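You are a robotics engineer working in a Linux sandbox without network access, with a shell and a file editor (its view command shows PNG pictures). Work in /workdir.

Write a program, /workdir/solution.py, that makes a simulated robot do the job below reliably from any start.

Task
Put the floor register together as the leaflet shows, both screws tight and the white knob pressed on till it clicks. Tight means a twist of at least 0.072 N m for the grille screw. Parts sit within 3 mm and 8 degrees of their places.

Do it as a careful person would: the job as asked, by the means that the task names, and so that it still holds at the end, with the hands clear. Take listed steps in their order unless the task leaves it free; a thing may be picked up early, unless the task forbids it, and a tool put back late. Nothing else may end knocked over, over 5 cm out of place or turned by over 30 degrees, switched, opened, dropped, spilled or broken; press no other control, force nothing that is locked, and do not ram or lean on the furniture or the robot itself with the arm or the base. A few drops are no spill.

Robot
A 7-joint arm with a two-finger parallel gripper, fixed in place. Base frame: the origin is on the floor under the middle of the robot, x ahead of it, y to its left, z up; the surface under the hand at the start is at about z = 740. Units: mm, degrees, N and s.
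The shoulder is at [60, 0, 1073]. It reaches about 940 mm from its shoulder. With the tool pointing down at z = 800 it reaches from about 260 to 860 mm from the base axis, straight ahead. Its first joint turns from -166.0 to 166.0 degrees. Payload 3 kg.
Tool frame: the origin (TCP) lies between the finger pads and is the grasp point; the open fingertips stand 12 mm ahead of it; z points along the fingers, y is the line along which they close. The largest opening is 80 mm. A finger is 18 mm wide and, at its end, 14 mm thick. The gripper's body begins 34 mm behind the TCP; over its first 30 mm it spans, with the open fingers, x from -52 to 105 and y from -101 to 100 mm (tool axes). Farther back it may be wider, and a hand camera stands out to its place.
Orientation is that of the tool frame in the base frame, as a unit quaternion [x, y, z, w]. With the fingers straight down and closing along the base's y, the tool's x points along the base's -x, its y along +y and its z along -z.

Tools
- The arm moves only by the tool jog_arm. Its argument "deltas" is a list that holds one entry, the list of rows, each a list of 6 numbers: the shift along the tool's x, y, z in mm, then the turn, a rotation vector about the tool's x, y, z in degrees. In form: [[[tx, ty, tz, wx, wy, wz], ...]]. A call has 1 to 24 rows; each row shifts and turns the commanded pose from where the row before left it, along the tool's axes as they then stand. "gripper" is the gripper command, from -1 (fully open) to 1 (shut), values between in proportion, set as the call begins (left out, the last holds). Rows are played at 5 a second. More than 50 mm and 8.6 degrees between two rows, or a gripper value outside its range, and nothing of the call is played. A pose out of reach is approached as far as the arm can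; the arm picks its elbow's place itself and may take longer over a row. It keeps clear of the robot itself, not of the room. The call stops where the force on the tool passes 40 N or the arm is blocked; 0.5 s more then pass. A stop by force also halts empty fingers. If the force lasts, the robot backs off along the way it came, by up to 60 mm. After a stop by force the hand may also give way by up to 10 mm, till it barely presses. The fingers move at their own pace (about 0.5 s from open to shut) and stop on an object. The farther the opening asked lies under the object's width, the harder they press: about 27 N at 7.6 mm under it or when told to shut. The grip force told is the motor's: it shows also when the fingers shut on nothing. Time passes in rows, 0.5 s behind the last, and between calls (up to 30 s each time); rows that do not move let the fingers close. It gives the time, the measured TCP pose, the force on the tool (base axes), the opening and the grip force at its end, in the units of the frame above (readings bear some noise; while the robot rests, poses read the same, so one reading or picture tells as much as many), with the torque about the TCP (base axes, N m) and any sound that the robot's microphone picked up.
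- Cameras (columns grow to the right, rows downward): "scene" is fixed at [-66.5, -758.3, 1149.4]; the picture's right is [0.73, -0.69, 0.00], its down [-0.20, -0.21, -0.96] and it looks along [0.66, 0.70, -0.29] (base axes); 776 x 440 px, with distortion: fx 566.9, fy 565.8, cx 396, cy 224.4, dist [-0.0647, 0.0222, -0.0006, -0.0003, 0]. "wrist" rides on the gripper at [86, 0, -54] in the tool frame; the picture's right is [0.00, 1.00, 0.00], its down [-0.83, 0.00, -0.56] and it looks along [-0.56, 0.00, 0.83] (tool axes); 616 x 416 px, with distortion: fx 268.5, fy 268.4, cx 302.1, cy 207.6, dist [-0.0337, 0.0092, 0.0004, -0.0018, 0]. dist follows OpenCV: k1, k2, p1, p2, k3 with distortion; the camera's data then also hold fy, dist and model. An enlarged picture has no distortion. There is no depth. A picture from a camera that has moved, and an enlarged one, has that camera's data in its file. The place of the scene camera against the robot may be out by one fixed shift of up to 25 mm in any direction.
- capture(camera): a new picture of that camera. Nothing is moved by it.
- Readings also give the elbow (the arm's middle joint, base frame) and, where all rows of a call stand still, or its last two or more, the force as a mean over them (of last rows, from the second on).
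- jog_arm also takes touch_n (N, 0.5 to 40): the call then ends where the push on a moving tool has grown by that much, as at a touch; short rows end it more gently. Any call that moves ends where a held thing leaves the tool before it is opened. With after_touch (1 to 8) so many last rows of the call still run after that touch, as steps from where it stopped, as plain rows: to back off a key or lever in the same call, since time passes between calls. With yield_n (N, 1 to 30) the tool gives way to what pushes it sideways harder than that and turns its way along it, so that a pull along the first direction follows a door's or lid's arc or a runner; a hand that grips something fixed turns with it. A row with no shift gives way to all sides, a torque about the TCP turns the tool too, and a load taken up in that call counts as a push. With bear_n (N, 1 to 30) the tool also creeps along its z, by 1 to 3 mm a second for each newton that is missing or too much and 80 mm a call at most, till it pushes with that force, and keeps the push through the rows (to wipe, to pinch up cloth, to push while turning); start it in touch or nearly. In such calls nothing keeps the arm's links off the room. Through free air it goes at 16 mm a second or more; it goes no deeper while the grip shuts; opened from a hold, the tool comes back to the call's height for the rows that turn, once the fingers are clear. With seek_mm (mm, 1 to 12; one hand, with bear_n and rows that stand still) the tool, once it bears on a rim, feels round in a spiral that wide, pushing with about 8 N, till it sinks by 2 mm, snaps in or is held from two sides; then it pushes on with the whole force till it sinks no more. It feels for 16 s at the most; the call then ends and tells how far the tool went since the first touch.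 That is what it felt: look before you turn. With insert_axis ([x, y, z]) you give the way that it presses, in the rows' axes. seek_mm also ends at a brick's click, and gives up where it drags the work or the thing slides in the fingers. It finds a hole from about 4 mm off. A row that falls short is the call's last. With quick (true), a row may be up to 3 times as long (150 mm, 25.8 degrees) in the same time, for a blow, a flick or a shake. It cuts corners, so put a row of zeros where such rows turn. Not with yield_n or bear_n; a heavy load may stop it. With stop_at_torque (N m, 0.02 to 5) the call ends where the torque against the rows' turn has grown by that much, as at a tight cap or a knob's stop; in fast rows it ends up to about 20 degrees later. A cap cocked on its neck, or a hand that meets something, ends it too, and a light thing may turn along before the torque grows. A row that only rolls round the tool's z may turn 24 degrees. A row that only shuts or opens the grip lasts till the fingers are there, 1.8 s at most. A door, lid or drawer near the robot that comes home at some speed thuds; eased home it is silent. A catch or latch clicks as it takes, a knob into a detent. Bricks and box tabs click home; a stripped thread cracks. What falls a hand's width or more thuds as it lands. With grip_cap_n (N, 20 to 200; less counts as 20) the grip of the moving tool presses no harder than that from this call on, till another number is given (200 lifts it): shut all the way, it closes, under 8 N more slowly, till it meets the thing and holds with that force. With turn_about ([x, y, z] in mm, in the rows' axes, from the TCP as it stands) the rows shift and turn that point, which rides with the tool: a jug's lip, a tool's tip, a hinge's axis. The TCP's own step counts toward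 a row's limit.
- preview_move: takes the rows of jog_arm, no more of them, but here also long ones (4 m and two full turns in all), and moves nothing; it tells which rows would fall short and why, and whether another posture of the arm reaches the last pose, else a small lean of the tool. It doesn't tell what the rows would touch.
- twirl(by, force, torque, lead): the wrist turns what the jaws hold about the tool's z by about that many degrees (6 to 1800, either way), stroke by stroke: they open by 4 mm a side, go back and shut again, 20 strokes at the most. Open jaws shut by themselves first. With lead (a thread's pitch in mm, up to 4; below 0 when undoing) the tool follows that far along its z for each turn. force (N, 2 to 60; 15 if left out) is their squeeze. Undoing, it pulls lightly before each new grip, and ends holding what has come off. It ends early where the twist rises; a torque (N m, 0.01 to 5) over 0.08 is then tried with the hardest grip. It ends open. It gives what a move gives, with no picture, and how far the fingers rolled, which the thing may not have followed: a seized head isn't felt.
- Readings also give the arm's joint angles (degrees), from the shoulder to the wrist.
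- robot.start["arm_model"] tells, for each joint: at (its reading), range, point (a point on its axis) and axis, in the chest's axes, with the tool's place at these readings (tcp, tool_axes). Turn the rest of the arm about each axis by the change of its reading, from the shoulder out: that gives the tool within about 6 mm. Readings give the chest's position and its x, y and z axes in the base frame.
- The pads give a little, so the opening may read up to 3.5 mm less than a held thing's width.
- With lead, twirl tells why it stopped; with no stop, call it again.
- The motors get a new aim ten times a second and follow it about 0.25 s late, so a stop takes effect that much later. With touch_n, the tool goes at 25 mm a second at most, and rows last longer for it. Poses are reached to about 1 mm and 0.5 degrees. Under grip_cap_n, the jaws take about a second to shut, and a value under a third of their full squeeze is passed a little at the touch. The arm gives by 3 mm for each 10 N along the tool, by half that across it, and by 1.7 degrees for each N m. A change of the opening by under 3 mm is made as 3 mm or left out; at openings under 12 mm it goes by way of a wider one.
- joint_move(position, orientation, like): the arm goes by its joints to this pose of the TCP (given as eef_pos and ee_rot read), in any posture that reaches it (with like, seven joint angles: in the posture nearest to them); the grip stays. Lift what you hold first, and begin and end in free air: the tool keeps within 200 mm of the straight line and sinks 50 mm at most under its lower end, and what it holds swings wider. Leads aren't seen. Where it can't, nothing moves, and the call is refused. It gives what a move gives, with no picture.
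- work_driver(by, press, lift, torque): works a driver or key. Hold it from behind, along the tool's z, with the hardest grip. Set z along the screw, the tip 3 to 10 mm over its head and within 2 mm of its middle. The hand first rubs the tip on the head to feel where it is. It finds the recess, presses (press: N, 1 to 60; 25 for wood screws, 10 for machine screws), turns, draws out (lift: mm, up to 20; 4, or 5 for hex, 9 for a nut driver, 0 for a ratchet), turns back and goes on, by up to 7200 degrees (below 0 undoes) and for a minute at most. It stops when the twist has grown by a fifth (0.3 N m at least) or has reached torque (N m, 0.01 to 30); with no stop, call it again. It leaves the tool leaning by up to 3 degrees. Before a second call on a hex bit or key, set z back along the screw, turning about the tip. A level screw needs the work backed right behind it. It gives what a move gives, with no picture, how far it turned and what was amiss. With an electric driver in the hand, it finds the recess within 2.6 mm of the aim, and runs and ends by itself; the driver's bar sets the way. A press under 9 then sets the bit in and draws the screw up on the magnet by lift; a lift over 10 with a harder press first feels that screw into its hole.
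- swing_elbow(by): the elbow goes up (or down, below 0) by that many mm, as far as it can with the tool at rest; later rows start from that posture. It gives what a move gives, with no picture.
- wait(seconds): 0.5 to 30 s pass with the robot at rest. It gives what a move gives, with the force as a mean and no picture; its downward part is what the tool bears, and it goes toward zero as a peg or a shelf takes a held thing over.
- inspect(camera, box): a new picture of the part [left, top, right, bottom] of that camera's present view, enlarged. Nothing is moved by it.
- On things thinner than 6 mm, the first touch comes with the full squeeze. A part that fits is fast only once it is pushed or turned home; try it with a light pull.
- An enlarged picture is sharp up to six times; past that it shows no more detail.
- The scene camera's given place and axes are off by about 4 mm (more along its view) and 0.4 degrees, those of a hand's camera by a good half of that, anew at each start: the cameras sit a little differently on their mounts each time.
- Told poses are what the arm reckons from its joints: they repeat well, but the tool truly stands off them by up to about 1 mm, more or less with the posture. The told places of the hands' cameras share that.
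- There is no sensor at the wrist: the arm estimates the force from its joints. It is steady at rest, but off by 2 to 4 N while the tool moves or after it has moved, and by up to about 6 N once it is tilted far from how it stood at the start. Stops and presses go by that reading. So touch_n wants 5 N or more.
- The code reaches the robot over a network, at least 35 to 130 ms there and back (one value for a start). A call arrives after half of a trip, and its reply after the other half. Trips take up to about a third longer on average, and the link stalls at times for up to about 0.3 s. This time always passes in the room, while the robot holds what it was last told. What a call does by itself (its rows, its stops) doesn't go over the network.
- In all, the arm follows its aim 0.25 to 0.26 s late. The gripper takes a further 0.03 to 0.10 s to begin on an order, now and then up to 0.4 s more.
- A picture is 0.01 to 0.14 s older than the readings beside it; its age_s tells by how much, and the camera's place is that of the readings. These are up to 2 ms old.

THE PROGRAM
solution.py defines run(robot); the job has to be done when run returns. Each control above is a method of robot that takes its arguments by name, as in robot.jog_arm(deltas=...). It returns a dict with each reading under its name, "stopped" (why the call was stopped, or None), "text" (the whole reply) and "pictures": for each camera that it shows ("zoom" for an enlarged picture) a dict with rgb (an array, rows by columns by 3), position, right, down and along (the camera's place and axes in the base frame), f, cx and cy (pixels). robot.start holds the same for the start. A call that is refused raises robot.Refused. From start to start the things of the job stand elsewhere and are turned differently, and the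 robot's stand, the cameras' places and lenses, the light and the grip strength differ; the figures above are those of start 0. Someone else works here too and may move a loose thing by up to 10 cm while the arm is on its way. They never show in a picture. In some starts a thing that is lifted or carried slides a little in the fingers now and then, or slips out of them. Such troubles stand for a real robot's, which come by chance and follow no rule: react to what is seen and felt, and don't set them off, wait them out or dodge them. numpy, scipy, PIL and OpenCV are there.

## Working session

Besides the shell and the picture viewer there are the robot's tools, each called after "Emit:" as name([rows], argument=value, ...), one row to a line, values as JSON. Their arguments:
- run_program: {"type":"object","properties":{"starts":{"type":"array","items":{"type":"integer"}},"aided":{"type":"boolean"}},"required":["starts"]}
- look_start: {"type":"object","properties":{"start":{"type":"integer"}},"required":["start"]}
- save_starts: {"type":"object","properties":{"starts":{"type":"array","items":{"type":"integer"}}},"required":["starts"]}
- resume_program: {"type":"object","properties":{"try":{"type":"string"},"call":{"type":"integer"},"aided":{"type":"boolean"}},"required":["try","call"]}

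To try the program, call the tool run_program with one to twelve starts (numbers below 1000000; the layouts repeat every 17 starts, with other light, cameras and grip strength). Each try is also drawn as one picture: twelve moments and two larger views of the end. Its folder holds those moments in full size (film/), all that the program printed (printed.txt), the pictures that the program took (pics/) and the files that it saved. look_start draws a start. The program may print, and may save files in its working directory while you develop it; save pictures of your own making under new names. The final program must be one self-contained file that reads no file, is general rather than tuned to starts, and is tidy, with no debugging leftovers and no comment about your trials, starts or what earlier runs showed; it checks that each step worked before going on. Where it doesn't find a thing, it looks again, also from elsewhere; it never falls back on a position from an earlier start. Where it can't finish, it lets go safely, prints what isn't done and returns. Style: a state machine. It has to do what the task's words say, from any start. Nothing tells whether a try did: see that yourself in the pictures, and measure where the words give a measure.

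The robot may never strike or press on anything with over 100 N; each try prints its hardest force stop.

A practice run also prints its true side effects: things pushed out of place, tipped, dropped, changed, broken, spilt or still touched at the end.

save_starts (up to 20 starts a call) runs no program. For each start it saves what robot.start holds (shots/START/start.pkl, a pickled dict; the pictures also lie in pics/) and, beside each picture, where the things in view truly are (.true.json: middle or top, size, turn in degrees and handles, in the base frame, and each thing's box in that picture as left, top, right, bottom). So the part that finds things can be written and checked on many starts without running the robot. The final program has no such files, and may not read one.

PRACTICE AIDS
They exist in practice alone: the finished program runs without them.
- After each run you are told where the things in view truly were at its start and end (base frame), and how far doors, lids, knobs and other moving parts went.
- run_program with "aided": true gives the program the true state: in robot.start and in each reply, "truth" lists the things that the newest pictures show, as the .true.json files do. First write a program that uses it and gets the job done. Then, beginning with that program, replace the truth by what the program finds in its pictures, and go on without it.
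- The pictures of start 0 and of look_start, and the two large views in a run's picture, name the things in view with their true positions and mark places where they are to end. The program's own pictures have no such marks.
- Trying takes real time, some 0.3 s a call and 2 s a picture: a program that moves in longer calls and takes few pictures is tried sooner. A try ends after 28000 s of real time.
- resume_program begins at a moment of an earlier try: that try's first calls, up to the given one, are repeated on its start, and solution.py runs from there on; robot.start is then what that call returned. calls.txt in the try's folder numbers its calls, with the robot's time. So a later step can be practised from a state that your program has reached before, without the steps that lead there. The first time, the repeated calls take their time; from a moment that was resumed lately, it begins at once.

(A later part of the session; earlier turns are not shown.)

Emit:
run_program(starts=[209,210,211,212,213,214,215,216,217,218,219,220])

```text
start 209: the program ran to its end; ended at 1989 s after 870 calls; force stops 0; side effects: none; picture: runs/060_start209/film.png
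truly, at the start (base frame, mm): louver middle [454.0, 423.0, 750.0], turned 151.0 degrees; louver middle [585.0, 428.0, 750.0], turned -74.0 degrees; louver middle [431.0, 528.0, 750.0], turned -81.0 degrees; louver middle [453.0, 649.0, 750.0], turned -165.0 degrees; louver middle [792.0, 437.0, 750.0], turned 50.0 degrees; louver middle [566.0, 612.0, 750.0], turned -70.0 degrees; louver middle [613.0, 510.0, 750.0], turned -90.0 degrees; tie bar middle [681.0, -187.0, 772.0], turned -93.0 degrees; floor grille middle [456.0, 146.0, 745.0], turned -90.0 degrees; grille screw middle [614.0, -219.0, 743.0], turned -80.0 degrees; grille screw middle [501.0, 75.0, 755.0], turned 3.0 degrees; slide knob middle [624.0, -327.0, 749.0], turned -42.0 degrees; register frame middle [645.0, 150.0, 768.0], turned -90.0 degrees
truly, at the end (base frame, mm): louver middle [645.0, 233.0, 762.0], turned -90.0 degrees; louver middle [645.0, 107.0, 762.0], turned -90.0 degrees; louver middle [645.0, 275.0, 762.0], turned -90.0 degrees; louver middle [645.0, 149.0, 762.0], turned -90.0 degrees; louver middle [644.0, 23.0, 762.0], turned -90.0 degrees; louver middle [645.0, 65.0, 762.0], turned -90.0 degrees; louver middle [645.0, 191.0, 762.0], turned -90.0 degrees; tie bar middle [645.0, 149.0, 786.0], turned -90.0 degrees; floor grille middle [645.0, 149.0, 795.0], turned -90.0 degrees; grille screw middle [645.0, 312.0, 795.0], turned -55.0 degrees; grille screw middle [645.0, -14.0, 795.0], turned 58.0 degrees; slide knob middle [645.0, 149.0, 812.0], turned 90.0 degrees; register frame middle [645.0, 149.0, 768.0], turned -90.0 degrees; leaflet middle [881.0, 106.0, 873.0], turned -85.0 degrees; screw block middle [590.0, -140.0, 749.0], turned -90.0 degrees; slotted block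 middle [681.0, -187.0, 749.0], turned -93.0 degrees
take_louver: no louver lies handy
take_knob: the knob does not stand handy
take_stray: the fingers missed the knob
take_stray: the fingers missed the knob
calls 870 pics 170 sim 1988s real 2819s cpu 94s

start 210: the program ran to its end; ended at 1514 s after 636 calls; force stops 0; side effects: none; picture: runs/060_start210/film.png
truly, at the start (base frame, mm): louver middle [449.0, 350.0, 750.0], turned -100.0 degrees; louver middle [357.0, 564.0, 750.0], turned -111.0 degrees; louver middle [330.0, 402.0, 750.0], turned -40.0 degrees; louver middle [487.0, 564.0, 750.0], turned -134.0 degrees; louver middle [573.0, 296.0, 750.0], turned 36.0 degrees; louver middle [695.0, 281.0, 750.0], turned 7.0 degrees; louver middle [689.0, 482.0, 750.0], turned 70.0 degrees; tie bar middle [571.0, -301.0, 772.0], turned -92.0 degrees; floor grille middle [379.0, 60.0, 745.0], turned -84.0 degrees; grille screw middle [412.0, -202.0, 743.0], turned -157.0 degrees; grille screw middle [691.0, -310.0, 743.0], turned -70.0 degrees; slide knob middle [631.0, -438.0, 749.0], turned 149.0 degrees; register frame middle [545.0, 50.0, 768.0], turned -90.0 degrees
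truly, at the end (base frame, mm): louver middle [546.0, 175.0, 762.0], turned -90.0 degrees; louver middle [545.0, 49.0, 762.0], turned -90.0 degrees; louver middle [545.0, 91.0, 762.0], turned -90.0 degrees; louver middle [545.0, 133.0, 762.0], turned -90.0 degrees; louver middle [545.0, -77.0, 762.0], turned -90.0 degrees; louver middle [545.0, 7.0, 762.0], turned -90.0 degrees; louver middle [544.0, -35.0, 762.0], turned -90.0 degrees; tie bar middle [545.0, 49.0, 786.0], turned -90.0 degrees; floor grille middle [545.0, 49.0, 795.0], turned 90.0 degrees; grille screw middle [544.0, -113.0, 795.0], turned 102.0 degrees; grille screw middle [545.0, 213.0, 795.0], turned -98.0 degrees; slide knob middle [545.0, 49.0, 812.0], turned -102.0 degrees; register frame middle [545.0, 50.0, 768.0], turned -90.0 degrees; leaflet middle [813.0, -23.0, 873.0], turned -90.0 degrees; screw block middle [490.0, -240.0, 749.0], turned -90.0 degrees; slotted block middle [571.0, -301.0, 749.0], turned -92.0 degrees
take_screw: the arm did not reach its pose
take_driver: the driver does not lie handy
calls 636 pics 106 sim 1514s real 2221s cpu 38s

start 211: the program ran to its end; ended at 1837 s after 954 calls; force stops 0; side effects: none; picture: runs/060_start211/film.png
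truly, at the start (base frame, mm): louver middle [291.0, 545.0, 750.0], turned 159.0 degrees; louver middle [161.0, 532.0, 750.0], turned -41.0 degrees; louver middle [128.0, 431.0, 750.0], turned 47.0 degrees; louver middle [92.0, 662.0, 750.0], turned 69.0 degrees; louver middle [429.0, 620.0, 750.0], turned -129.0 degrees; louver middle [340.0, 780.0, 750.0], turned 145.0 degrees; louver middle [183.0, 777.0, 750.0], turned 2.0 degrees; tie bar middle [758.0, 226.0, 772.0], turned -44.0 degrees; floor grille middle [401.0, 282.0, 745.0], turned -50.0 degrees; grille screw middle [744.0, 69.0, 743.0], turned -136.0 degrees; slide knob middle [818.0, 266.0, 749.0], turned -124.0 degrees; register frame middle [491.0, 421.0, 768.0], turned -45.0 degrees
truly, at the end (base frame, mm): louver middle [433.0, 480.0, 762.0], turned -45.0 degrees; tie bar middle [492.0, 420.0, 786.0], turned 135.0 degrees; floor grille middle [491.0, 421.0, 795.0], turned -45.0 degrees; grille screw middle [607.0, 305.0, 796.0], turned -58.0 degrees; slide knob middle [818.0, 266.0, 749.0], turned -124.0 degrees; cross screwdriver middle [558.0, 98.0, 755.0], turned -179.0 degrees; screw block middle [658.0, 178.0, 749.0], turned -45.0 degrees; slotted block middle [758.0, 226.0, 749.0], turned -44.0 degrees; register frame middle [492.0, 420.0, 768.0], turned -45.0 degrees
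take_louver: the arm stopped: stopped in row 5: the held thing left the tool; the commanded pose is now the measured one
take_louver: the louver is not where it was
take_stray: the arm did not reach its pose
take_stray: something is in the way of the louver
take_stray: the arm did not reach its pose
take_stray: something is in the way of the louver
take_stray: the arm stopped: stopped in row 3: the held thing left the tool; the commanded pose is now the measured one
take_stray: something is in the way of the louver
take_louver: no louver lies handy
take_stray: the arm did not reach its pose
take_driver: something is in the way of the driver
take_driver: something is in the way of the driver
take_driver: something is in the way of the driver
take_stray: something is in the way of the driver
take_driver: the arm did not reach its pose
recover: the arm did not reach its pose
recover: the arm did not reach its pose
recover: the arm did not reach its pose
take_driver: the arm did not reach its pose
recover: the arm did not reach its pose
recover: the arm did not reach its pose
recover: the arm did not reach its pose
take_driver: the arm did not reach its pose
recover: the arm did not reach its pose
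recover: the arm did not reach its pose
recover: the arm did not reach its pose
take_driver: the arm did not reach its pose
recover: the arm did not reach its pose
recover: the arm did not reach its pose
recover: the arm did not reach its pose
take_driver: the arm did not reach its pose
recover: the arm did not reach its pose
recover: the arm did not reach its pose
take_driver: the arm did not reach its pose
take_driver: the arm did not reach its pose
take_driver: the arm did not reach its pose
take_driver: the arm did not reach its pose
take_driver: the arm did not reach its pose
take_driver: the arm did not reach its pose
Not done: the knob, 2 screws to tighten
calls 954 pics 179 sim 1837s real 2120s cpu 103s

start 212: the program ran to its end; ended at 1937 s after 825 calls; force stops 1, the hardest at 55 N; side effects: none; picture: runs/060_start212/film.png
truly, at the start (base frame, mm): louver middle [548.0, 293.0, 750.0], turned 54.0 degrees; louver middle [385.0, 370.0, 750.0], turned -33.0 degrees; louver middle [377.0, 496.0, 750.0], turned 133.0 degrees; louver middle [485.0, 469.0, 750.0], turned -9.0 degrees; louver middle [711.0, 315.0, 750.0], turned 154.0 degrees; louver middle [678.0, 449.0, 750.0], turned 168.0 degrees; louver middle [652.0, 140.0, 750.0], turned 7.0 degrees; tie bar middle [582.0, -366.0, 772.0], turned -106.0 degrees; floor grille middle [374.0, 5.0, 745.0], turned -91.0 degrees; grille screw middle [668.0, -65.0, 743.0], turned -93.0 degrees; grille screw middle [395.0, -217.0, 743.0], turned -64.0 degrees; slide knob middle [649.0, -174.0, 749.0], turned 54.0 degrees
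truly, at the end (base frame, mm): louver middle [544.0, -84.0, 762.0], turned -90.0 degrees; louver middle [545.0, 84.0, 762.0], turned -90.0 degrees; louver middle [544.0, -42.0, 762.0], turned -90.0 degrees; louver middle [544.0, -126.0, 762.0], turned -90.0 degrees; louver middle [545.0, 42.0, 762.0], turned -90.0 degrees; louver middle [545.0, 0.0, 762.0], turned -90.0 degrees; tie bar middle [545.0, 0.0, 786.0], turned -90.0 degrees; floor grille middle [545.0, 0.0, 795.0], turned -90.0 degrees; grille screw middle [544.0, -163.0, 795.0], turned 121.0 degrees; slide knob middle [480.0, -171.0, 749.0], turned 54.0 degrees; screw block middle [490.0, -290.0, 749.0], turned -90.0 degrees; register frame middle [545.0, 0.0, 768.0], turned -90.0 degrees; cross screwdriver middle [320.0, -315.0, 755.0], turned -103.0 degrees; slotted block middle [582.0, -366.0, 749.0], turned -106.0 degrees; leaflet middle [809.0, -5.0, 873.0], turned -90.0 degrees
take_louver: the louver is not where it was
take_louver: the louver is not where it was
insert_screw: the arm stopped: stopped in row 20: the held thing left the tool; the commanded pose is now the measured one
take_screw: the screw is not where it was
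take_knob: the knob does not stand handy
lay_stray: the arm stopped: stopped in row 9: the held thing left the tool; the commanded pose is now the measured one
take_stray: something is in the way of the knob
take_stray: the arm stopped: stopped in row 17: the force on the tool passed its limit at 55 N (the readings are from after the stop); the commanded pose is now the measured one
take_stray: no room for the hand
take_stray: no room for the hand
take_stray: something is in the way of the knob
take_stray: no room for the hand
take_stray: no room for the hand
take_stray: no room for the hand
take_stray: no room for the hand
take_stray: no room for the hand
take_stray: no room for the hand
take_stray: no room for the hand
take_stray: no room for the hand
Not done: the knob, the knob to find or put in its place
calls 825 pics 159 sim 1937s real 2701s cpu 96s

start 213: the program ran to its end; ended at 1857 s after 736 calls; force stops 0; side effects: none; picture: runs/060_start213/film.png
truly, at the start (base frame, mm): louver middle [420.0, 240.0, 750.0], turned -101.0 degrees; louver middle [410.0, 363.0, 750.0], turned -96.0 degrees; louver middle [314.0, 390.0, 750.0], turned 173.0 degrees; louver middle [411.0, 488.0, 750.0], turned 93.0 degrees; louver middle [562.0, 222.0, 750.0], turned -83.0 degrees; louver middle [541.0, 345.0, 750.0], turned -90.0 degrees; louver middle [592.0, 438.0, 750.0], turned 161.0 degrees; tie bar middle [676.0, -345.0, 772.0], turned -76.0 degrees; floor grille middle [380.0, 2.0, 745.0], turned -91.0 degrees; grille screw middle [398.0, -88.0, 751.0], turned -51.0 degrees; grille screw middle [340.0, -207.0, 743.0], turned -175.0 degrees; slide knob middle [564.0, -452.0, 749.0], turned -12.0 degrees; register frame middle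 [545.0, 0.0, 768.0], turned -90.0 degrees; leaflet middle [810.0, 83.0, 873.0], turned -91.0 degrees
truly, at the end (base frame, mm): louver middle [546.0, 125.0, 762.0], turned -90.0 degrees; louver middle [546.0, 83.0, 762.0], turned -90.0 degrees; louver middle [546.0, 41.0, 762.0], turned -90.0 degrees; louver middle [545.0, -85.0, 762.0], turned -90.0 degrees; louver middle [545.0, -43.0, 762.0], turned -90.0 degrees; louver middle [546.0, 0.0, 762.0], turned -90.0 degrees; louver middle [545.0, -127.0, 762.0], turned -90.0 degrees; tie bar middle [546.0, -1.0, 786.0], turned 90.0 degrees; floor grille middle [545.0, -1.0, 795.0], turned 90.0 degrees; grille screw middle [544.0, -163.0, 795.0], turned -56.0 degrees; grille screw middle [546.0, 163.0, 795.0], turned -110.0 degrees; slide knob middle [546.0, -1.0, 812.0], turned 101.0 degrees; register frame middle [545.0, 0.0, 768.0], turned -90.0 degrees; leaflet middle [810.0, 83.0, 873.0], turned -91.0 degrees; screw block middle [490.0, -290.0, 749.0], turned -90.0 degrees; cross screwdriver middle [355.0, -346.0, 755.0], turned -90.0 degrees
seat_louver: the arm stopped: stopped in row 7: the held thing left the tool; the commanded pose is now the measured one
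seat_louver: the arm stopped: stopped in row 7: the held thing left the tool; the commanded pose is now the measured one
return_driver: the driver does not meet the table
return_driver: the driver does not meet the table
recover: the driver does not meet the table
recover: the driver does not meet the table
recover: the driver does not meet the table
return_driver: the driver does not meet the table
return_driver: the driver does not meet the table
recover: the driver does not meet the table
recover: the driver does not meet the table
recover: the driver does not meet the table
return_driver: the driver does not meet the table
return_driver: the driver does not meet the table
recover: the driver does not meet the table
recover: the driver does not meet the table
recover: the driver does not meet the table
return_driver: the driver does not meet the table
return_driver: the driver does not meet the table
recover: the driver does not meet the table
recover: the driver does not meet the table
recover: the driver does not meet the table
return_driver: the driver does not meet the table
return_driver: the driver does not meet the table
recover: the driver does not meet the table
recover: the driver does not meet the table
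recover: the driver does not meet the table
return_driver: the driver does not meet the table
return_driver: the driver does not meet the table
recover: the driver does not meet the table
recover: the driver does not meet the table
recover: the driver does not meet the table
return_driver: the driver does not meet the table
return_driver: the arm stopped: stopped in row 13: the held thing left the tool; the commanded pose is now the measured one
calls 736 pics 95 sim 1857s real 2611s cpu 47s

start 214: the program ran to its end; ended at 1523 s after 703 calls; force stops 0; side effects: none; picture: runs/060_start214/film.png
truly, at the start (base frame, mm): louver middle [402.0, 327.0, 750.0], turned -83.0 degrees; louver middle [481.0, 446.0, 750.0], turned -88.0 degrees; louver middle [524.0, 583.0, 750.0], turned -133.0 degrees; louver middle [352.0, 441.0, 750.0], turned 143.0 degrees; louver middle [511.0, 342.0, 750.0], turned 25.0 degrees; louver middle [363.0, 583.0, 750.0], turned 64.0 degrees; louver middle [643.0, 354.0, 750.0], turned -156.0 degrees; tie bar middle [566.0, -289.0, 772.0], turned -81.0 degrees; floor grille middle [397.0, 87.0, 745.0], turned -90.0 degrees; grille screw middle [642.0, -244.0, 743.0], turned -99.0 degrees; grille screw middle [658.0, -354.0, 743.0], turned -17.0 degrees; slide knob middle [754.0, -252.0, 749.0], turned -102.0 degrees; register frame middle [545.0, 100.0, 768.0], turned -90.0 degrees; leaflet middle [753.0, 15.0, 873.0], turned -89.0 degrees; screw block middle [490.0, -190.0, 749.0], turned -90.0 degrees; slotted block middle [566.0, -289.0, 749.0], turned -81.0 degrees
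truly, at the end (base frame, mm): louver middle [545.0, 141.0, 762.0], turned -90.0 degrees; louver middle [544.0, 183.0, 762.0], turned -90.0 degrees; louver middle [545.0, 225.0, 762.0], turned -90.0 degrees; louver middle [545.0, -27.0, 762.0], turned -90.0 degrees; louver middle [544.0, 57.0, 762.0], turned -90.0 degrees; louver middle [545.0, 15.0, 762.0], turned -90.0 degrees; louver middle [545.0, 99.0, 762.0], turned -90.0 degrees; tie bar middle [545.0, 99.0, 786.0], turned 90.0 degrees; floor grille middle [545.0, 99.0, 795.0], turned -90.0 degrees; grille screw middle [545.0, -64.0, 795.0], turned 123.0 degrees; grille screw middle [545.0, 262.0, 795.0], turned -95.0 degrees; slide knob middle [545.0, 99.0, 812.0], turned 60.0 degrees; register frame middle [545.0, 99.0, 768.0], turned -90.0 degrees; leaflet middle [760.0, 43.0, 873.0], turned -88.0 degrees; screw block middle [491.0, -190.0, 749.0], turned -90.0 degrees
align_driver: the arm stopped: stopped in row 4: the held thing left the tool; the commanded pose is now the measured one
return_driver: the arm stopped: stopped in row 24: the held thing left the tool; the commanded pose is now the measured one
take_knob: the knob does not stand handy
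take_stray: the arm did not reach its pose
take_stray: the arm did not reach its pose
calls 703 pics 119 sim 1523s real 2085s cpu 42s

start 215: the program ran to its end; ended at 1208 s after 513 calls; force stops 2, the hardest at 40 N; side effects: none; picture: runs/060_start215/film.png
truly, at the start (base frame, mm): louver middle [516.0, -21.0, 750.0], turned -127.0 degrees; louver middle [555.0, 143.0, 750.0], turned -47.0 degrees; louver middle [607.0, 96.0, 750.0], turned -50.0 degrees; louver middle [701.0, 137.0, 750.0], turned -138.0 degrees; louver middle [778.0, 77.0, 750.0], turned 126.0 degrees; louver middle [671.0, -53.0, 750.0], turned -5.0 degrees; louver middle [756.0, -147.0, 750.0], turned 175.0 degrees; tie bar middle [219.0, -581.0, 772.0], turned -125.0 degrees; floor grille middle [351.0, -184.0, 745.0], turned -142.0 degrees; grille screw middle [285.0, -173.0, 754.0], turned -79.0 degrees; slide knob middle [324.0, -449.0, 749.0], turned -38.0 degrees; register frame middle [491.0, -279.0, 768.0], turned -135.0 degrees; leaflet middle [598.0, -459.0, 873.0], turned -128.0 degrees
truly, at the end (base frame, mm): louver middle [491.0, -280.0, 762.0], turned -135.0 degrees; louver middle [431.0, -339.0, 762.0], turned -135.0 degrees; louver middle [520.0, -250.0, 762.0], turned -135.0 degrees; louver middle [461.0, -310.0, 762.0], turned -135.0 degrees; louver middle [580.0, -191.0, 762.0], turned -135.0 degrees; louver middle [402.0, -369.0, 762.0], turned -135.0 degrees; louver middle [550.0, -220.0, 762.0], turned -135.0 degrees; tie bar middle [491.0, -280.0, 786.0], turned 45.0 degrees; floor grille middle [491.0, -279.0, 795.0], turned -135.0 degrees; grille screw middle [375.0, -394.0, 795.0], turned 41.0 degrees; grille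 screw middle [606.0, -164.0, 795.0], turned -142.0 degrees; slide knob middle [491.0, -280.0, 812.0], turned -44.0 degrees; register frame middle [491.0, -279.0, 768.0], turned -135.0 degrees; leaflet middle [598.0, -459.0, 873.0], turned -128.0 degrees; screw block middle [249.0, -446.0, 749.0], turned -133.0 degrees; cross screwdriver middle [134.0, -436.0, 755.0], turned -143.0 degrees
align_driver: the driver's tip is not in sight
calls 513 pics 72 sim 1208s real 1811s cpu 28s

start 216: the program ran to its end; ended at 1281 s after 530 calls; force stops 0; side effects: none; picture: runs/060_start216/film.png
truly, at the start (base frame, mm): louver middle [487.0, 535.0, 750.0], turned 157.0 degrees; louver middle [353.0, 334.0, 750.0], turned -15.0 degrees; louver middle [671.0, 276.0, 750.0], turned -7.0 degrees; louver middle [374.0, 496.0, 750.0], turned -18.0 degrees; louver middle [497.0, 277.0, 750.0], turned -103.0 degrees; louver middle [524.0, 352.0, 750.0], turned -90.0 degrees; louver middle [619.0, 477.0, 750.0], turned -53.0 degrees; tie bar middle [575.0, -278.0, 772.0], turned -92.0 degrees; floor grille middle [393.0, 31.0, 745.0], turned -93.0 degrees; grille screw middle [668.0, -34.0, 743.0], turned -123.0 degrees; slide knob middle [636.0, -106.0, 749.0], turned -104.0 degrees; register frame middle [545.0, 50.0, 768.0], turned -90.0 degrees
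truly, at the end (base frame, mm): louver middle [545.0, 50.0, 762.0], turned -90.0 degrees; louver middle [545.0, 7.0, 762.0], turned -90.0 degrees; louver middle [545.0, -77.0, 762.0], turned -90.0 degrees; louver middle [545.0, 92.0, 762.0], turned -90.0 degrees; louver middle [545.0, -34.0, 762.0], turned -90.0 degrees; louver middle [545.0, 176.0, 762.0], turned -90.0 degrees; louver middle [545.0, 133.0, 762.0], turned -90.0 degrees; tie bar middle [545.0, 50.0, 786.0], turned -90.0 degrees; floor grille middle [545.0, 49.0, 795.0], turned -90.0 degrees; grille screw middle [545.0, 213.0, 795.0], turned -53.0 degrees; grille screw middle [544.0, -113.0, 795.0], turned 87.0 degrees; slide knob middle [545.0, 50.0, 812.0], turned 88.0 degrees; register frame middle [545.0, 50.0, 768.0], turned -90.0 degrees; leaflet middle [819.0, 74.0, 873.0], turned -92.0 degrees; screw block middle [490.0, -240.0, 749.0], turned -90.0 degrees; slotted block middle [575.0, -278.0, 749.0], turned -92.0 degrees
take_knob: the knob does not stand handy
calls 530 pics 79 sim 1281s real 1902s cpu 32s

start 217: the program ran to its end; ended at 1266 s after 505 calls; force stops 1, the hardest at 40 N; side effects: none; picture: runs/060_start217/film.png
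truly, at the start (base frame, mm): louver middle [384.0, 322.0, 750.0], turned 109.0 degrees; louver middle [498.0, 448.0, 750.0], turned -92.0 degrees; louver middle [345.0, 485.0, 750.0], turned -110.0 degrees; louver middle [500.0, 587.0, 750.0], turned -136.0 degrees; louver middle [496.0, 344.0, 750.0], turned 154.0 degrees; louver middle [660.0, 358.0, 750.0], turned 2.0 degrees; louver middle [590.0, 356.0, 750.0], turned -12.0 degrees; tie bar middle [601.0, -258.0, 772.0], turned -85.0 degrees; floor grille middle [380.0, 61.0, 745.0], turned -97.0 degrees; grille screw middle [390.0, -329.0, 743.0], turned -106.0 degrees; grille screw middle [631.0, 2.0, 743.0], turned 21.0 degrees; slide knob middle [774.0, -211.0, 749.0], turned -164.0 degrees; register frame middle [545.0, 100.0, 768.0], turned -90.0 degrees
truly, at the end (base frame, mm): louver middle [545.0, 15.0, 762.0], turned -90.0 degrees; louver middle [545.0, 225.0, 762.0], turned -90.0 degrees; louver middle [545.0, 141.0, 762.0], turned -90.0 degrees; louver middle [545.0, 183.0, 762.0], turned -90.0 degrees; louver middle [545.0, 99.0, 762.0], turned -90.0 degrees; louver middle [545.0, -27.0, 762.0], turned -90.0 degrees; louver middle [545.0, 57.0, 762.0], turned -90.0 degrees; tie bar middle [545.0, 99.0, 786.0], turned 90.0 degrees; floor grille middle [544.0, 99.0, 795.0], turned -90.0 degrees; grille screw middle [545.0, 262.0, 795.0], turned -60.0 degrees; grille screw middle [544.0, -64.0, 795.0], turned -147.0 degrees; slide knob middle [545.0, 99.0, 812.0], turned -73.0 degrees; register frame middle [545.0, 99.0, 768.0], turned -90.0 degrees; leaflet middle [810.0, 169.0, 873.0], turned -85.0 degrees; screw block middle [490.0, -190.0, 749.0], turned -90.0 degrees; cross screwdriver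 middle [342.0, -255.0, 755.0], turned -92.0 degrees
calls 505 pics 72 sim 1266s real 2060s cpu 28s

start 218: the program ran to its end; ended at 1232 s after 497 calls; force stops 0; side effects: none; picture: runs/060_start218/film.png
truly, at the start (base frame, mm): louver middle [460.0, 284.0, 750.0], turned -84.0 degrees; louver middle [476.0, 359.0, 750.0], turned -86.0 degrees; louver middle [360.0, 320.0, 750.0], turned -11.0 degrees; louver middle [462.0, 481.0, 750.0], turned 64.0 degrees; louver middle [573.0, 526.0, 750.0], turned -16.0 degrees; louver middle [611.0, 398.0, 750.0], turned -89.0 degrees; louver middle [773.0, 327.0, 750.0], turned 99.0 degrees; tie bar middle [707.0, -301.0, 772.0], turned -93.0 degrees; floor grille middle [443.0, 55.0, 745.0], turned -87.0 degrees; grille screw middle [383.0, -89.0, 753.0], turned -144.0 degrees; grille screw middle [648.0, -215.0, 743.0], turned -95.0 degrees; slide knob middle [474.0, -172.0, 749.0], turned 37.0 degrees; register frame middle [595.0, 50.0, 768.0], turned -90.0 degrees
truly, at the end (base frame, mm): louver middle [595.0, 92.0, 762.0], turned -90.0 degrees; louver middle [595.0, 50.0, 762.0], turned -90.0 degrees; louver middle [595.0, 8.0, 762.0], turned -90.0 degrees; louver middle [594.0, -76.0, 762.0], turned -90.0 degrees; louver middle [595.0, 134.0, 762.0], turned -90.0 degrees; louver middle [596.0, 176.0, 762.0], turned -90.0 degrees; louver middle [595.0, -34.0, 762.0], turned -90.0 degrees; tie bar middle [595.0, 50.0, 786.0], turned -90.0 degrees; floor grille middle [595.0, 49.0, 795.0], turned -90.0 degrees; grille screw middle [595.0, -113.0, 795.0], turned 125.0 degrees; grille screw middle [595.0, 213.0, 795.0], turned -93.0 degrees; slide knob middle [595.0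, 50.0, 812.0], turned 132.0 degrees; register frame middle [595.0, 50.0, 768.0], turned -90.0 degrees; leaflet middle [850.0, 43.0, 873.0], turned -89.0 degrees; screw block middle [540.0, -240.0, 749.0], turned -90.0 degrees
calls 497 pics 73 sim 1232s real 1824s cpu 27s

start 219: the program ran to its end; ended at 1040 s after 589 calls; force stops 0; side effects: none; picture: runs/060_start219/film.png
truly, at the start (base frame, mm): louver middle [343.0, 277.0, 750.0], turned -112.0 degrees; louver middle [397.0, 375.0, 750.0], turned -73.0 degrees; louver middle [421.0, 493.0, 750.0], turned -73.0 degrees; louver middle [360.0, 566.0, 750.0], turned -87.0 degrees; louver middle [654.0, 243.0, 750.0], turned -19.0 degrees; louver middle [495.0, 291.0, 750.0], turned -92.0 degrees; louver middle [594.0, 405.0, 750.0], turned -17.0 degrees; tie bar middle [582.0, -346.0, 772.0], turned -90.0 degrees; floor grille middle [369.0, 45.0, 745.0], turned -87.0 degrees; grille screw middle [485.0, -373.0, 743.0], turned -105.0 degrees; grille screw middle [645.0, -88.0, 743.0], turned 174.0 degrees; slide knob middle [749.0, -312.0, 749.0], turned -167.0 degrees; register frame middle [545.0, 50.0, 768.0], turned -90.0 degrees; leaflet middle [809.0, 9.0, 873.0], turned -90.0 degrees; screw block middle [490.0, -240.0, 749.0], turned -90.0 degrees
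truly, at the end (base frame, mm): louver middle [545.0, 50.0, 762.0], turned -90.0 degrees; louver middle [544.0, 176.0, 762.0], turned -90.0 degrees; louver middle [545.0, 134.0, 762.0], turned -90.0 degrees; louver middle [545.0, -76.0, 762.0], turned -90.0 degrees; louver middle [545.0, -34.0, 762.0], turned -90.0 degrees; tie bar middle [544.0, 50.0, 786.0], turned 90.0 degrees; floor grille middle [545.0, 50.0, 795.0], turned 90.0 degrees; grille screw middle [485.0, -373.0, 743.0], turned -105.0 degrees; grille screw middle [703.0, -115.0, 743.0], turned -170.0 degrees; slide knob middle [749.0, -312.0, 749.0], turned -167.0 degrees; leaflet middle [809.0, 9.0, 873.0], turned -90.0 degrees; register frame middle [545.0, 50.0, 768.0], turned -90.0 degrees; screw block middle [490.0, -240.0, 749.0], turned -90.0 degrees; slotted block middle [581.0, -346.0, 749.0], turned -89.0 degrees; cross screwdriver middle [337.0, -284.0, 755.0], turned -74.0 degrees
seat_louver: the arm stopped: stopped in row 5: the held thing left the tool; the commanded pose is now the measured one
clear_screws: the fingers missed the screw
push_stray: the screw lies where the fingers cannot reach it
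push_stray: the screw lies where the fingers cannot reach it
push_stray: the screw lies where the fingers cannot reach it
push_stray: the screw lies where the fingers cannot reach it
push_stray: the screw lies where the fingers cannot reach it
push_stray: the screw lies where the fingers cannot reach it
push_stray: the screw lies where the fingers cannot reach it
push_stray: the screw lies where the fingers cannot reach it
push_stray: the screw lies where the fingers cannot reach it
push_stray: the screw lies where the fingers cannot reach it
push_stray: the screw lies where the fingers cannot reach it
push_stray: the screw lies where the fingers cannot reach it
push_stray: the screw lies where the fingers cannot reach it
push_stray: the screw lies where the fingers cannot reach it
Not done: the knob, 2 screws to put in
calls 589 pics 138 sim 1040s real 900s cpu 82s

start 220: the program ran to its end; ended at 1473 s after 651 calls; force stops 1, the hardest at 40 N; side effects: none; picture: runs/060_start220/film.png
truly, at the start (base frame, mm): louver middle [353.0, 407.0, 750.0], turned -84.0 degrees; louver middle [342.0, 487.0, 750.0], turned -87.0 degrees; louver middle [329.0, 578.0, 750.0], turned 87.0 degrees; louver middle [385.0, 648.0, 750.0], turned -93.0 degrees; louver middle [556.0, 461.0, 750.0], turned -93.0 degrees; louver middle [612.0, 636.0, 750.0], turned 173.0 degrees; louver middle [458.0, 716.0, 750.0], turned -94.0 degrees; tie bar middle [584.0, -152.0, 772.0], turned -91.0 degrees; floor grille middle [363.0, 188.0, 745.0], turned -91.0 degrees; grille screw middle [343.0, 127.0, 754.0], turned 96.0 degrees; slide knob middle [438.0, -196.0, 749.0], turned -5.0 degrees
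truly, at the end (base frame, mm): louver middle [545.0, 241.0, 762.0], turned -90.0 degrees; louver middle [545.0, 283.0, 762.0], turned -90.0 degrees; louver middle [545.0, 73.0, 762.0], turned -90.0 degrees; louver middle [545.0, 325.0, 762.0], turned -90.0 degrees; louver middle [545.0, 199.0, 762.0], turned -90.0 degrees; louver middle [545.0, 116.0, 762.0], turned -90.0 degrees; louver middle [545.0, 158.0, 762.0], turned -90.0 degrees; tie bar middle [545.0, 200.0, 786.0], turned -90.0 degrees; floor grille middle [544.0, 200.0, 795.0], turned -90.0 degrees; grille screw middle [544.0, 37.0, 795.0], turned 118.0 degrees; grille screw middle [545.0, 363.0, 795.0], turned -59.0 degrees; slide knob middle [545.0, 200.0, 812.0], turned 95.0 degrees; register frame middle [544.0, 200.0, 768.0], turned -90.0 degrees; leaflet middle [781.0, 102.0, 873.0], turned -89.0 degrees; screw block middle [490.0, -90.0, 749.0], turned -90.0 degrees
take_louver: no louver lies handy
clear_screws: the fingers missed the screw
clear_screws: the fingers missed the screw
clear_screws: the fingers missed the screw
calls 651 pics 107 sim 1473s real 2183s cpu 43s
```

```bash
cd /workdir && cat dev/p7_driver.py dev/p9_run.py
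```

```text
    # -- tightening

    def plan_driver(self, driver):
        """(cost, grasp, opening): a grip on the handle with the hand leaning toward the tip."""
        grasps = [(tilt, make_pose(apply(driver.pose, [4, 0, 0]), hand_down(yaw_of(driver.pose) + 180, tilt)))
                  for tilt in (-40, -32, -24, -12)]
        return self.cheapest([(0.3 * (40 + tilt) + (50 - width) / 6, grasp, width) for tilt, grasp in grasps
                              for width in (50, 42) if self.arm.strain(grasp) < 0.9], [driver])

    def take_driver(self):
        driver = self.need("driver")[0]
        picture = self.view(apply(driver.pose, DRIVER.middle), 230, span=125, width=50)
        self.refit(driver, DRIVER_CAPS, [picture], least=0.4)
        if self.driver_home is None:
            self.driver_home = driver.pose
        plan = self.plan_driver(driver)
        if plan is None:
            raise self.lose(driver, "the driver does not lie handy")
        _, grasp, width = plan
        self.travel(raised(grasp, 60), width)
        self.take_hold(driver, grasp, (28, 36))
        self.centre_hold()
        self.arm.rise(30, step=5)
        return self.align_driver

    def driver_tip(self):
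        return apply(self.held.pose, [TIPS["driver"], 0, 0])

    def over(self, point, yaw):
        """The upright hand with the driver's tip at the point."""
        return make_pose(point - hand_down(yaw) @ self.driver_tip(), hand_down(yaw))

    def touch_table(self, hand):
        self.travel(raised(hand, 25))
        self.feel_table()

    def feel_table(self):
        """Lowers the driver's tip onto the table; tells how far it went."""
        before = self.arm.height
        if not self.arm.feel(-55 * UP, 5):
            raise Trouble("the driver does not meet the table")
        return before - self.arm.height

    def align_driver(self):
        """Props the tip on the table and turns the hand until the driver lines up with it."""
        arm = self.arm
        offers = []
        for spot in self.free_spots():
            edge = max(0, box_gaps(TABLE_TOP, apply(inverse(self.bench.pose), spot)) + 240)
            for aside in (45, 60, 90, 120, -60, -90):
                yaw = heading(spot) + aside
                cost = (np.linalg.norm(spot - arm.pose[:3, 3]) / 150 + abs(aside - 70) / 90 + edge / 40
                        + 6 * arm.strain(self.over(spot, yaw)) + self.chance.uniform(0, 0.5))
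                offers.append((cost, self.propped(spot, yaw, 20, 20 + self.slant()), 34, spot, yaw))
        plan = self.cheapest(offers, least_room=20)
        if plan is None:
            raise Trouble("no free place to prop the driver")
        spot, yaw = plan[3:]
        for _ in range(4):
            slant = self.slant()
            if abs(slant) > MOST_SLANT:
                lean = math.copysign(20, slant)
                self.touch_table(self.propped(spot, yaw, lean, lean + slant))
                arm.go(make_pose(arm.aim[:3, 3], hand_down(yaw, lean * 0.93)), turn_step=3)
                self.swivelled(0)
                arm.rise(25, step=5)
            self.touch_table(self.over(spot, yaw))
            # So light a touch counts only when it is felt again at the same height.
            for _ in range(3):
                if self.feel_table() < 2:
                    break
            self.tip_is_at(spot, UP)
            arm.rise(45)
            self.measure_bit()
            if abs(self.slant()) <= MOST_SLANT:
                return self.tighten_screw
        raise Trouble("the driver does not line up with the fingers")

    def measure_bit(self):
        """Finds the driver's tip against the table; the handle stays between the pads."""
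        hand, length = self.arm.pose, self.driver_tip()[2]
        picture = self.snap(apply(hand, [0, 0, length]), 52)
        fit = best_fit(fit_shape(BIT, [picture], hand @ make_pose([x, 0, length], turn([0, -90, 0])),
                                 (0, 1.5, 1, 0, 0, 0), 1.5, slack=0.3) for x in np.arange(-27, 28, 1.5))
        if fit.score < 0.5:
            raise Trouble("the driver's tip is not in sight")
        tip = apply(inverse(hand), fit.pose[:3, 3])
        self.held.pose = make_pose(tip - TIPS["driver"] * unit(tip), turn([0, -90, 0]) @ turn_onto(
            [1, 0, 0], turn([0, 90, 0]) @ tip))
        log("bit", tip, self.driver_tip(), self.slant())

    def tighten_screw(self):
        arm, x = self.arm, self.nearest(self.loose_heads)
        top = self.loose_heads[x]
        plan = self.cheapest([(abs(aside - 70) / 30, self.over(top, heading(top) + aside), 34,
                               heading(top) + aside) for aside in range(-30, 151, 20)], least_room=10)
        if plan is None:
            raise Trouble("no room for the driver at the screw")
        yaw = plan[3]
        self.travel(self.over(top + 28 * UP, yaw))
        fit = fit_shape(HEAD, [self.snap(top, 22)], make_pose(top - 2 * UP, turn([0, 90, 0])),
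                        (0, 3, 3, 0, 0, 0), 4, DRIVER.placed(arm.pose @ self.held.pose))
        if self.drive(x, fit.pose[:3, 3] + 2 * UP if fit.score > 0.6 else top, yaw):
            del self.loose_heads[x]
        return self.align_driver if self.loose_heads else self.return_driver

    def drive(self, x, top, yaw):
        """Works the driver on the head whose top is there; tells whether the screw is tight."""
        arm = self.arm
        arm.settle(self.over(top + 11 * UP, yaw), (0.6, 0.5, 1.5), touch_n=10)
        arm.feel(-16 * UP, 5)
        log("touch over top", self.tip() - top)
        tight = False
        if abs(self.tip()[2] - top[2] + 1.5) < 3.5:
            arm.settle(self.over(top + 6 * UP, yaw), (0.6, 0.5, 1.5))
            arm.do("work_driver", by=1800, press=10, lift=4, torque=TIGHT)
            log("tip height", self.tip() - self.hole(x))
            seated = self.hole(x, HEAD_HEIGHT)[2]
            tight = "twist" in str(arm.reply["stopped"]) and self.tip()[2] < seated + 1
            sunk = arm.reply.get("turned", 0) / 360 * THREAD_PITCH
            self.loose_heads[x][2] = max(top[2] - sunk, seated)
        arm.rise(25, step=5)
        arm.unwind()
        return tight

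    def lay_driver(self):
        """Props the tip where it lay, and swings the handle down onto the table."""
        arm = self.arm
        tip, yaw = apply(self.home, [TIPS["driver"], 0, 0]), yaw_of(self.home) + 180
        tip[2] = TABLE
        slant = self.slant()
        self.touch_table(self.propped(tip, yaw, -40 - slant, -40))
        arm.go(*[self.propped(tip, yaw, lean, -40)
                 for lean in np.linspace(-40 - slant, -80, 12)], touch_n=25)
        self.swivelled(40)
        arm.feel(-20 * UP, 12)
        self.let_go(44, 60)

    def return_driver(self):
        self.lay_driver()
        picture = self.view(apply(self.home, DRIVER.middle), 230, span=125, width=50)
        fit = fit_shape(DRIVER_CAPS, [picture], self.home, FLAT, 10)
        if fit.score > 0.4 and self.at_home(fit.pose):
            self.bench.add("driver", fit.pose)
            self.stray = None

    def at_home(self, driver_pose):
        home = driver_pose if self.driver_home is None else self.driver_home
        return (np.linalg.norm(apply(driver_pose, DRIVER.middle) - apply(home, DRIVER.middle)) < 25
                and angle_between(driver_pose[:3, 0], home[:3, 0]) < 15)

    # -- knob

    def plan_knob(self, knob):
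        return self.cheapest([(abs(aside - 20) / 60, make_pose(knob.place + 16 * UP, hand_down(
            heading(knob.place) + aside)), 36) for aside in range(-90, 181, 15)], [knob])

    def take_knob(self):
        knob = self.need("knob")[0]
        plan = self.plan_knob(knob)
        if plan is None:
            raise self.lose(knob, "the knob does not stand handy")
        self.travel(raised(plan[1], 65), width=36)
        self.refit(knob, KNOB, [self.close_up(KNOB, knob.pose, 14)], (8, 8, 0, 0, 0, 0), least=0.45)
        self.take_hold(knob, make_pose(knob.place + 16 * UP, plan[1][:3, :3]), (16, 22))
        self.held.pose = make_pose(self.held.pose[:3, 3] * [1, 0, 1], np.diag([-1.0, 1.0, -1.0]))
        self.arm.rise(25)
        return self.set_knob_on

    def set_knob_on(self):
        arm, stem, spread = self.arm, self.bar_seat(0), (0.7, 0.5, 2.5, 0, 1, 0)
        yaw = min((yaw_of(stem) + aside for aside in (0, 180)),
                  key=lambda yaw: arm.strain(make_pose(stem[:3, 3], hand_down(yaw))))
        self.travel(self.hand_for(flat_pose(*stem[:2, 3], yaw, TABLE + 100)))
        for along, aside in ((0, 0), (0, 0), (1, 0), (-1, 0), (0, 0.8), (0, -0.8)):
            arm.go(self.hand_for(flat_pose(*stem[:2, 3], yaw, TABLE + 92)), step=6)
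            picture = self.snap(apply(stem, [0, 0, 68]), 36)
            self.check_hold(KNOB_FOOT, picture, spread, 4, 0.55)
            fit = best_fit(fit_shape(STEM_END, [picture], nudged(stem, [x, y, 0, 0, 0, 0]),
                                     (1.5, 1, 0, 0, 0, 0), 1.5, slack=0.3)
                           for x in (0, 1.5, -1.5, 3, -3) for y in (0, 1.2, -1.2))
            if fit.score > 0.55:
                stem = fit.pose
            place = apply(stem, [along, aside, STEM_TOP - BAR_LEVEL])
            arm.settle(self.hand_for(flat_pose(*place[:2], yaw, place[2] + 5)), (0.5, 0.5, 1))
            arm.feel(-15 * UP, 8, step=1)
            log("knob", self.tip() - place)
            if self.tip()[2] < place[2] - 4:
                break
            self.tip_is_at(place, UP)
            spread = (2.5, 0.5, 0.3, 0, 1, 0)
        else:
            raise Trouble("the knob does not go onto the stem")
        self.let_go(36, 30)
        return self.press_knob

    def press_knob(self):
        """Presses the knob home with the shut fingertips, harder each time, until it clicks."""
        arm, place = self.arm, self.stray.place
        home = make_pose([*place[:2], TABLE + KNOB_LEVEL + KNOB_HEIGHT + TIP_REACH],
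                         hand_down(heading(place) + wrap(yaw_of(self.frame) - heading(place) - 45, 180) + 45))
        self.travel(raised(home, 30), width=0)
        for force, step in ((28, 1.2), (38, 1.2), (40, 3)):
            arm.settle(raised(home, 11), (0.7, 0.7, 1.5), touch_n=12)
            arm.feel(-28 * UP, force, step)
            arm.go(raised(home, 14), step=5)
            if any("snap" in sound for sound in arm.sounds):
                self.note_fitted("knob", flat_pose(*place[:2], 0, TABLE + KNOB_LEVEL))
                return
        raise Trouble("the knob does not click")

    def finish(self):
        """Takes the hand well clear of the register."""
        self.face(self.in_frame(0, PLATE)[:3, 3], 300, yaw_of(self.bench.pose) + 90, 60, 60)
        self.done.add("job")

    # -- things that fell, were moved or lie awkwardly

    def note_fitted(self, kind, seat):
        self.stray = None
        if kind == "louver":
            self.fitted[round(offset(self.frame, seat)[0])] = self.bench.add("fitted louver", seat)
        else:
            self.bench.add(kind, seat)
            self.done.add(kind)

    def seat_of(self, thing):
        """The seat that a louver, the tie bar or the grille lies in, or None."""
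        seats = {"louver": [self.in_frame(x, LEDGE) for x in self.empty_slots()],
                 "tie bar": [self.bar_seat(0), self.bar_seat(180)],
                 "grille": [self.grille_seat(0), self.grille_seat(180)]}.get(thing.kind, [])
        limits = {"louver": (3.5, 3.5, 4, 4, 14, 3), "tie bar": (4.5, 4.5, 5, 12, 2, 2),
                  "grille": (2.8, 2.8, 2.5, 1.5, 0.8, 1)}
        return next((seat for seat in seats
                     if np.all(np.abs(offset(seat, thing.pose)) < limits[thing.kind])), None)

    def lies_handy(self, thing):
        """Whether the thing's own step can take it as it lies; a pose near level is made level."""
        kind, pose = thing.kind, thing.pose
        if kind == "tie bar" and abs(pose[2, 1]) > 0.95 and apply(pose, BAR.middle)[2] < TABLE + 6:
            rot = turn_onto(pose[:3, 1], np.sign(pose[2, 1]) * UP) @ pose[:3, :3]
            thing.pose = make_pose(np.r_[apply(pose, BAR.middle)[:2], TABLE + 2] - rot @ BAR.middle, rot)
            return False
        level = TABLE + STAND_FLOOR * (kind == "tie bar" and pose[2, 3] > TABLE + 3)
        usual = nudged(flat_pose(*pose[:2, 3], yaw_of(pose), level),
                       DRIVER_LIE if kind == "driver" else np.zeros(6))
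        miss = np.abs(offset(usual, pose)[2:5])
        if np.any(miss > LEANS.get(kind, (3.5, 8, 5))):
            return False
        if kind == "tie bar":
            thing.pose = make_pose(usual[:3, 3], pose[:3, :3])
        elif kind != "louver" or np.all(miss < (1.2, 2, 2)):
            thing.pose = usual
        if kind == "driver" and not self.loose_heads:
            return self.at_home(usual)
        plan = {"louver": self.plan_louver, "tie bar": self.plan_bar, "grille": self.plan_grille,
                "driver": self.plan_driver, "knob": self.plan_knob}[kind]
        return self.bench.all("frame")[0].distance(thing.place[None]) > 0 and plan(thing) is not None

    def find_stray(self):
        thing, kind = self.stray, self.stray.kind
        if kind == "screw" and self.grille is not None:
            for x in self.empty_holes:
                if np.linalg.norm((self.hole(x) - thing.place)[:2]) < 12:
                    top = self.measure_head(self.hole(x))
                    if top is not None:
                        return self.note_screw(x, top)
        pose = self.search(kind, thing.place)
        if pose is None:
            self.stray = None
            raise Trouble(f"the {kind} is nowhere in sight")
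        thing.pose = pose
        seat = self.seat_of(thing)
        if seat is not None and (kind != "tie bar" or self.bar_seated()):
            return self.note_fitted(kind, seat)
        if kind == "knob" and np.linalg.norm(offset(self.in_frame(0, KNOB_LEVEL + 3), pose)[:3] / [3.5, 3.5, 5]) < 1:
            return self.press_knob
        if kind != "screw" and (not self.lies_handy(thing) or thing.setbacks > 2):
            return self.take_stray
        self.bench.things.append(thing)
        self.stray = None
        return None

    @contextlib.contextmanager
    def minding_stray(self):
        """For so long the stray thing, having been seen, counts as standing in the way."""
        self.bench.things.append(self.stray)
        try:
            yield
        finally:
            self.bench.forget(self.stray)

    def stroke_stray(self, stroke, opening):
        arm = self.arm
        with self.minding_stray():
            self.travel(raised(stroke[0], 45), opening)
        if not arm.feel(-39 * UP, 8, step=3):
            arm.feel(-6 * UP, 8)
            for start, end in zip(stroke, stroke[1:]):
                if arm.feel(end[:3, 3] - start[:3, 3], 15, step=3):
                    break
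        arm.rise(50, step=6)

    def push_stray(self):
        self.stroke_stray(*self.plan_push(self.stray))

    def take_stray(self):
        thing = self.stray
        plan = self.plan_topple(thing) if thing.kind == "louver" and thing.setbacks < 3 else None
        if plan:
            thing.setbacks += 1
            return self.stroke_stray(*plan)
        plan = self.plan_rescue(thing) or self.plan_rescue(thing, (0, 18, -18))
        if plan is None:
            return self.push_stray
        _, hand, opening, thing.pose, grip = plan
        with self.minding_stray():
            direct = thing.kind == "tie bar" and self.plan_seating(inverse(hand) @ thing.pose)
            unready = direct and self.unseated_louver() is not None
        if unready and apply(thing.pose, BAR.middle)[2] < TABLE + 20:
            self.bench.things.append(thing)
            self.stray = None
            return self.check_louvers
        with self.minding_stray():
            self.travel(raised(hand, 50), opening)
        grounded = apply(hand, np.concatenate(fingertips(opening)))[:, 2].min() < TABLE + 1
        self.pinch(thing, hand, (max(grip.width - 4.5, 0.4), grip.width + 3.5), sink=2.5 * grounded)
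        self.centre_hold(grip.point, grip.across)
        self.arm.rise(25, step=4)
        return self.seat_bar if direct and not unready else self.lay_stray

    def lay_stray(self):
        wishes, holds = [], [make_pose([0, 0, 18], hand_down(side)) for side in (0, 180)]
        rest = np.eye(4)
        if self.held.kind == "driver":
            holds = [make_pose([4, 0, 16], hand_down(180, -40))]
            wishes = [] if self.at_home(self.home) else [self.driver_home]
        elif self.by_tab_edges():
            side = np.sign(self.held.pose[2, 1])
            rest = make_pose([0, 0, 0], turn([90 * side, 0, 0]))
            holds = [make_pose([0, 41 * side, 14], hand_down(90 * side, -48))]
        self.put_down(self.plan_bed(wishes, holds, rest))

    # -- the state machine

    def next_task(self):
        """The step with which the empty hand goes on; None when nothing is left."""
        if self.bench is None:
            return self.find_frame
        for due, step in (
                (not self.bench.all("leaflet"), self.look_round),
                (self.stray, self.find_stray),
                (self.suspect, self.clear_slot),
                (self.empty_slots(), self.take_louver),
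                ("tie bar" not in self.done, self.check_louvers),
                ("grille" not in self.done, self.check_bar),
                (len(self.empty_holes) == len(HOLES), self.check_grille),
                (any(self.proud(x) > 3.6 for x in self.loose_heads), self.run_in_screw),
                (self.empty_holes, self.take_screw),
                (self.loose_heads, self.take_driver),
                ("knob" not in self.done, self.take_knob),
                ("job" not in self.done, self.finish)):
            if due:
                return step
        return None

    def progress(self):
        return (len(self.fitted), len(self.done), len(self.empty_holes), len(self.loose_heads),
                self.stray.kind if self.stray else None)

    def undone(self):
        left = [f"{len(self.empty_slots())} louvers"] * bool(self.empty_slots())
        left += [f"the {kind}" for kind in ("tie bar", "grille", "knob") if kind not in self.done]
        left += [f"{len(self.empty_holes)} screws to put in"] * bool(self.empty_holes)
        left += [f"{len(self.loose_heads)} screws to tighten"] * bool(self.loose_heads)
        return left + ([f"the {self.stray.kind} to find or put in its place"] if self.stray else [])

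    def put_back(self):
        if self.held.kind == "driver" and abs(self.slant()) < 60:
            self.lay_driver()
        elif self.held.kind == "screw":
            self.put_down(self.screw_bed())
        else:
            self.put_down(self.home)

    def recover(self, trouble, put_back):
        """Frees the hand after a setback, and notes whether it still holds its thing."""
        arm = self.arm
        for _ in range(3):
            try:
                arm.rest()
                arm.aim = arm.pose
                if self.held and not self.widths[0] < arm.width < self.widths[1]:
                    self.held, self.stray = None, Thing(self.held.kind, arm.pose @ self.held.pose)
                if not self.held and arm.width > 2 and arm.reply["finger_force"] > 5:
                    arm.grip(arm.width + 12)
                if arm.height < 250:
                    arm.rise(25 if self.held else 50, step=6)
                if isinstance(trouble, OutOfReach):
                    self.untangle()
                if self.held and put_back:
                    self.put_back()
                return
            except (Trouble, self.robot.Refused) as further:
                print(f"recover: {further}")
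                trouble = further

    def give_up(self):
        """Puts back what the hand holds; failing that, lowers it until it rests, and lets go."""
        self.recover(None, put_back=True)
        if self.held:
            with contextlib.suppress(Trouble, self.robot.Refused):
                self.arm.feel((TIP_REACH - self.arm.height) * UP, 12, step=3)
                self.let_go(self.arm.width + 12, 60)

    def work(self, step):
        """Runs the steps. After trouble a step with a thing in hand is tried once more."""
        visits = collections.Counter()
        while step:
            stage, carrying = (step.__name__, self.progress()), bool(self.held)
            if all(self.progress()[:4] != seen[1][:4] for seen in visits):
                self.arm.caution, self.mishaps = 1.0, []
            visits[stage] += 1
            if visits[stage] > MOST_VISITS:
                return self.give_up()
            try:
                step = step() or self.next_task()
            except (Trouble, self.robot.Refused) as trouble:
                print(f"{step.__name__}: {trouble}")
                if not carrying:
                    self.mishaps.append(self.arm.pose)
                    if not isinstance(trouble, OutOfReach):
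                        self.mishaps.append(nudged(self.arm.pose, [0, 0, 0, 0, 0, 180]))
                self.recover(trouble, put_back=not carrying or visits[stage] % 2 == 0)
                if not self.held:
                    step = self.next_task()
                elif not carrying:
                    step = self.lay_stray


def run(robot):
    job = Job(robot)
    job.work(job.find_frame)
    if job.undone():
        print("Not done:", ", ".join(job.undone()))
```

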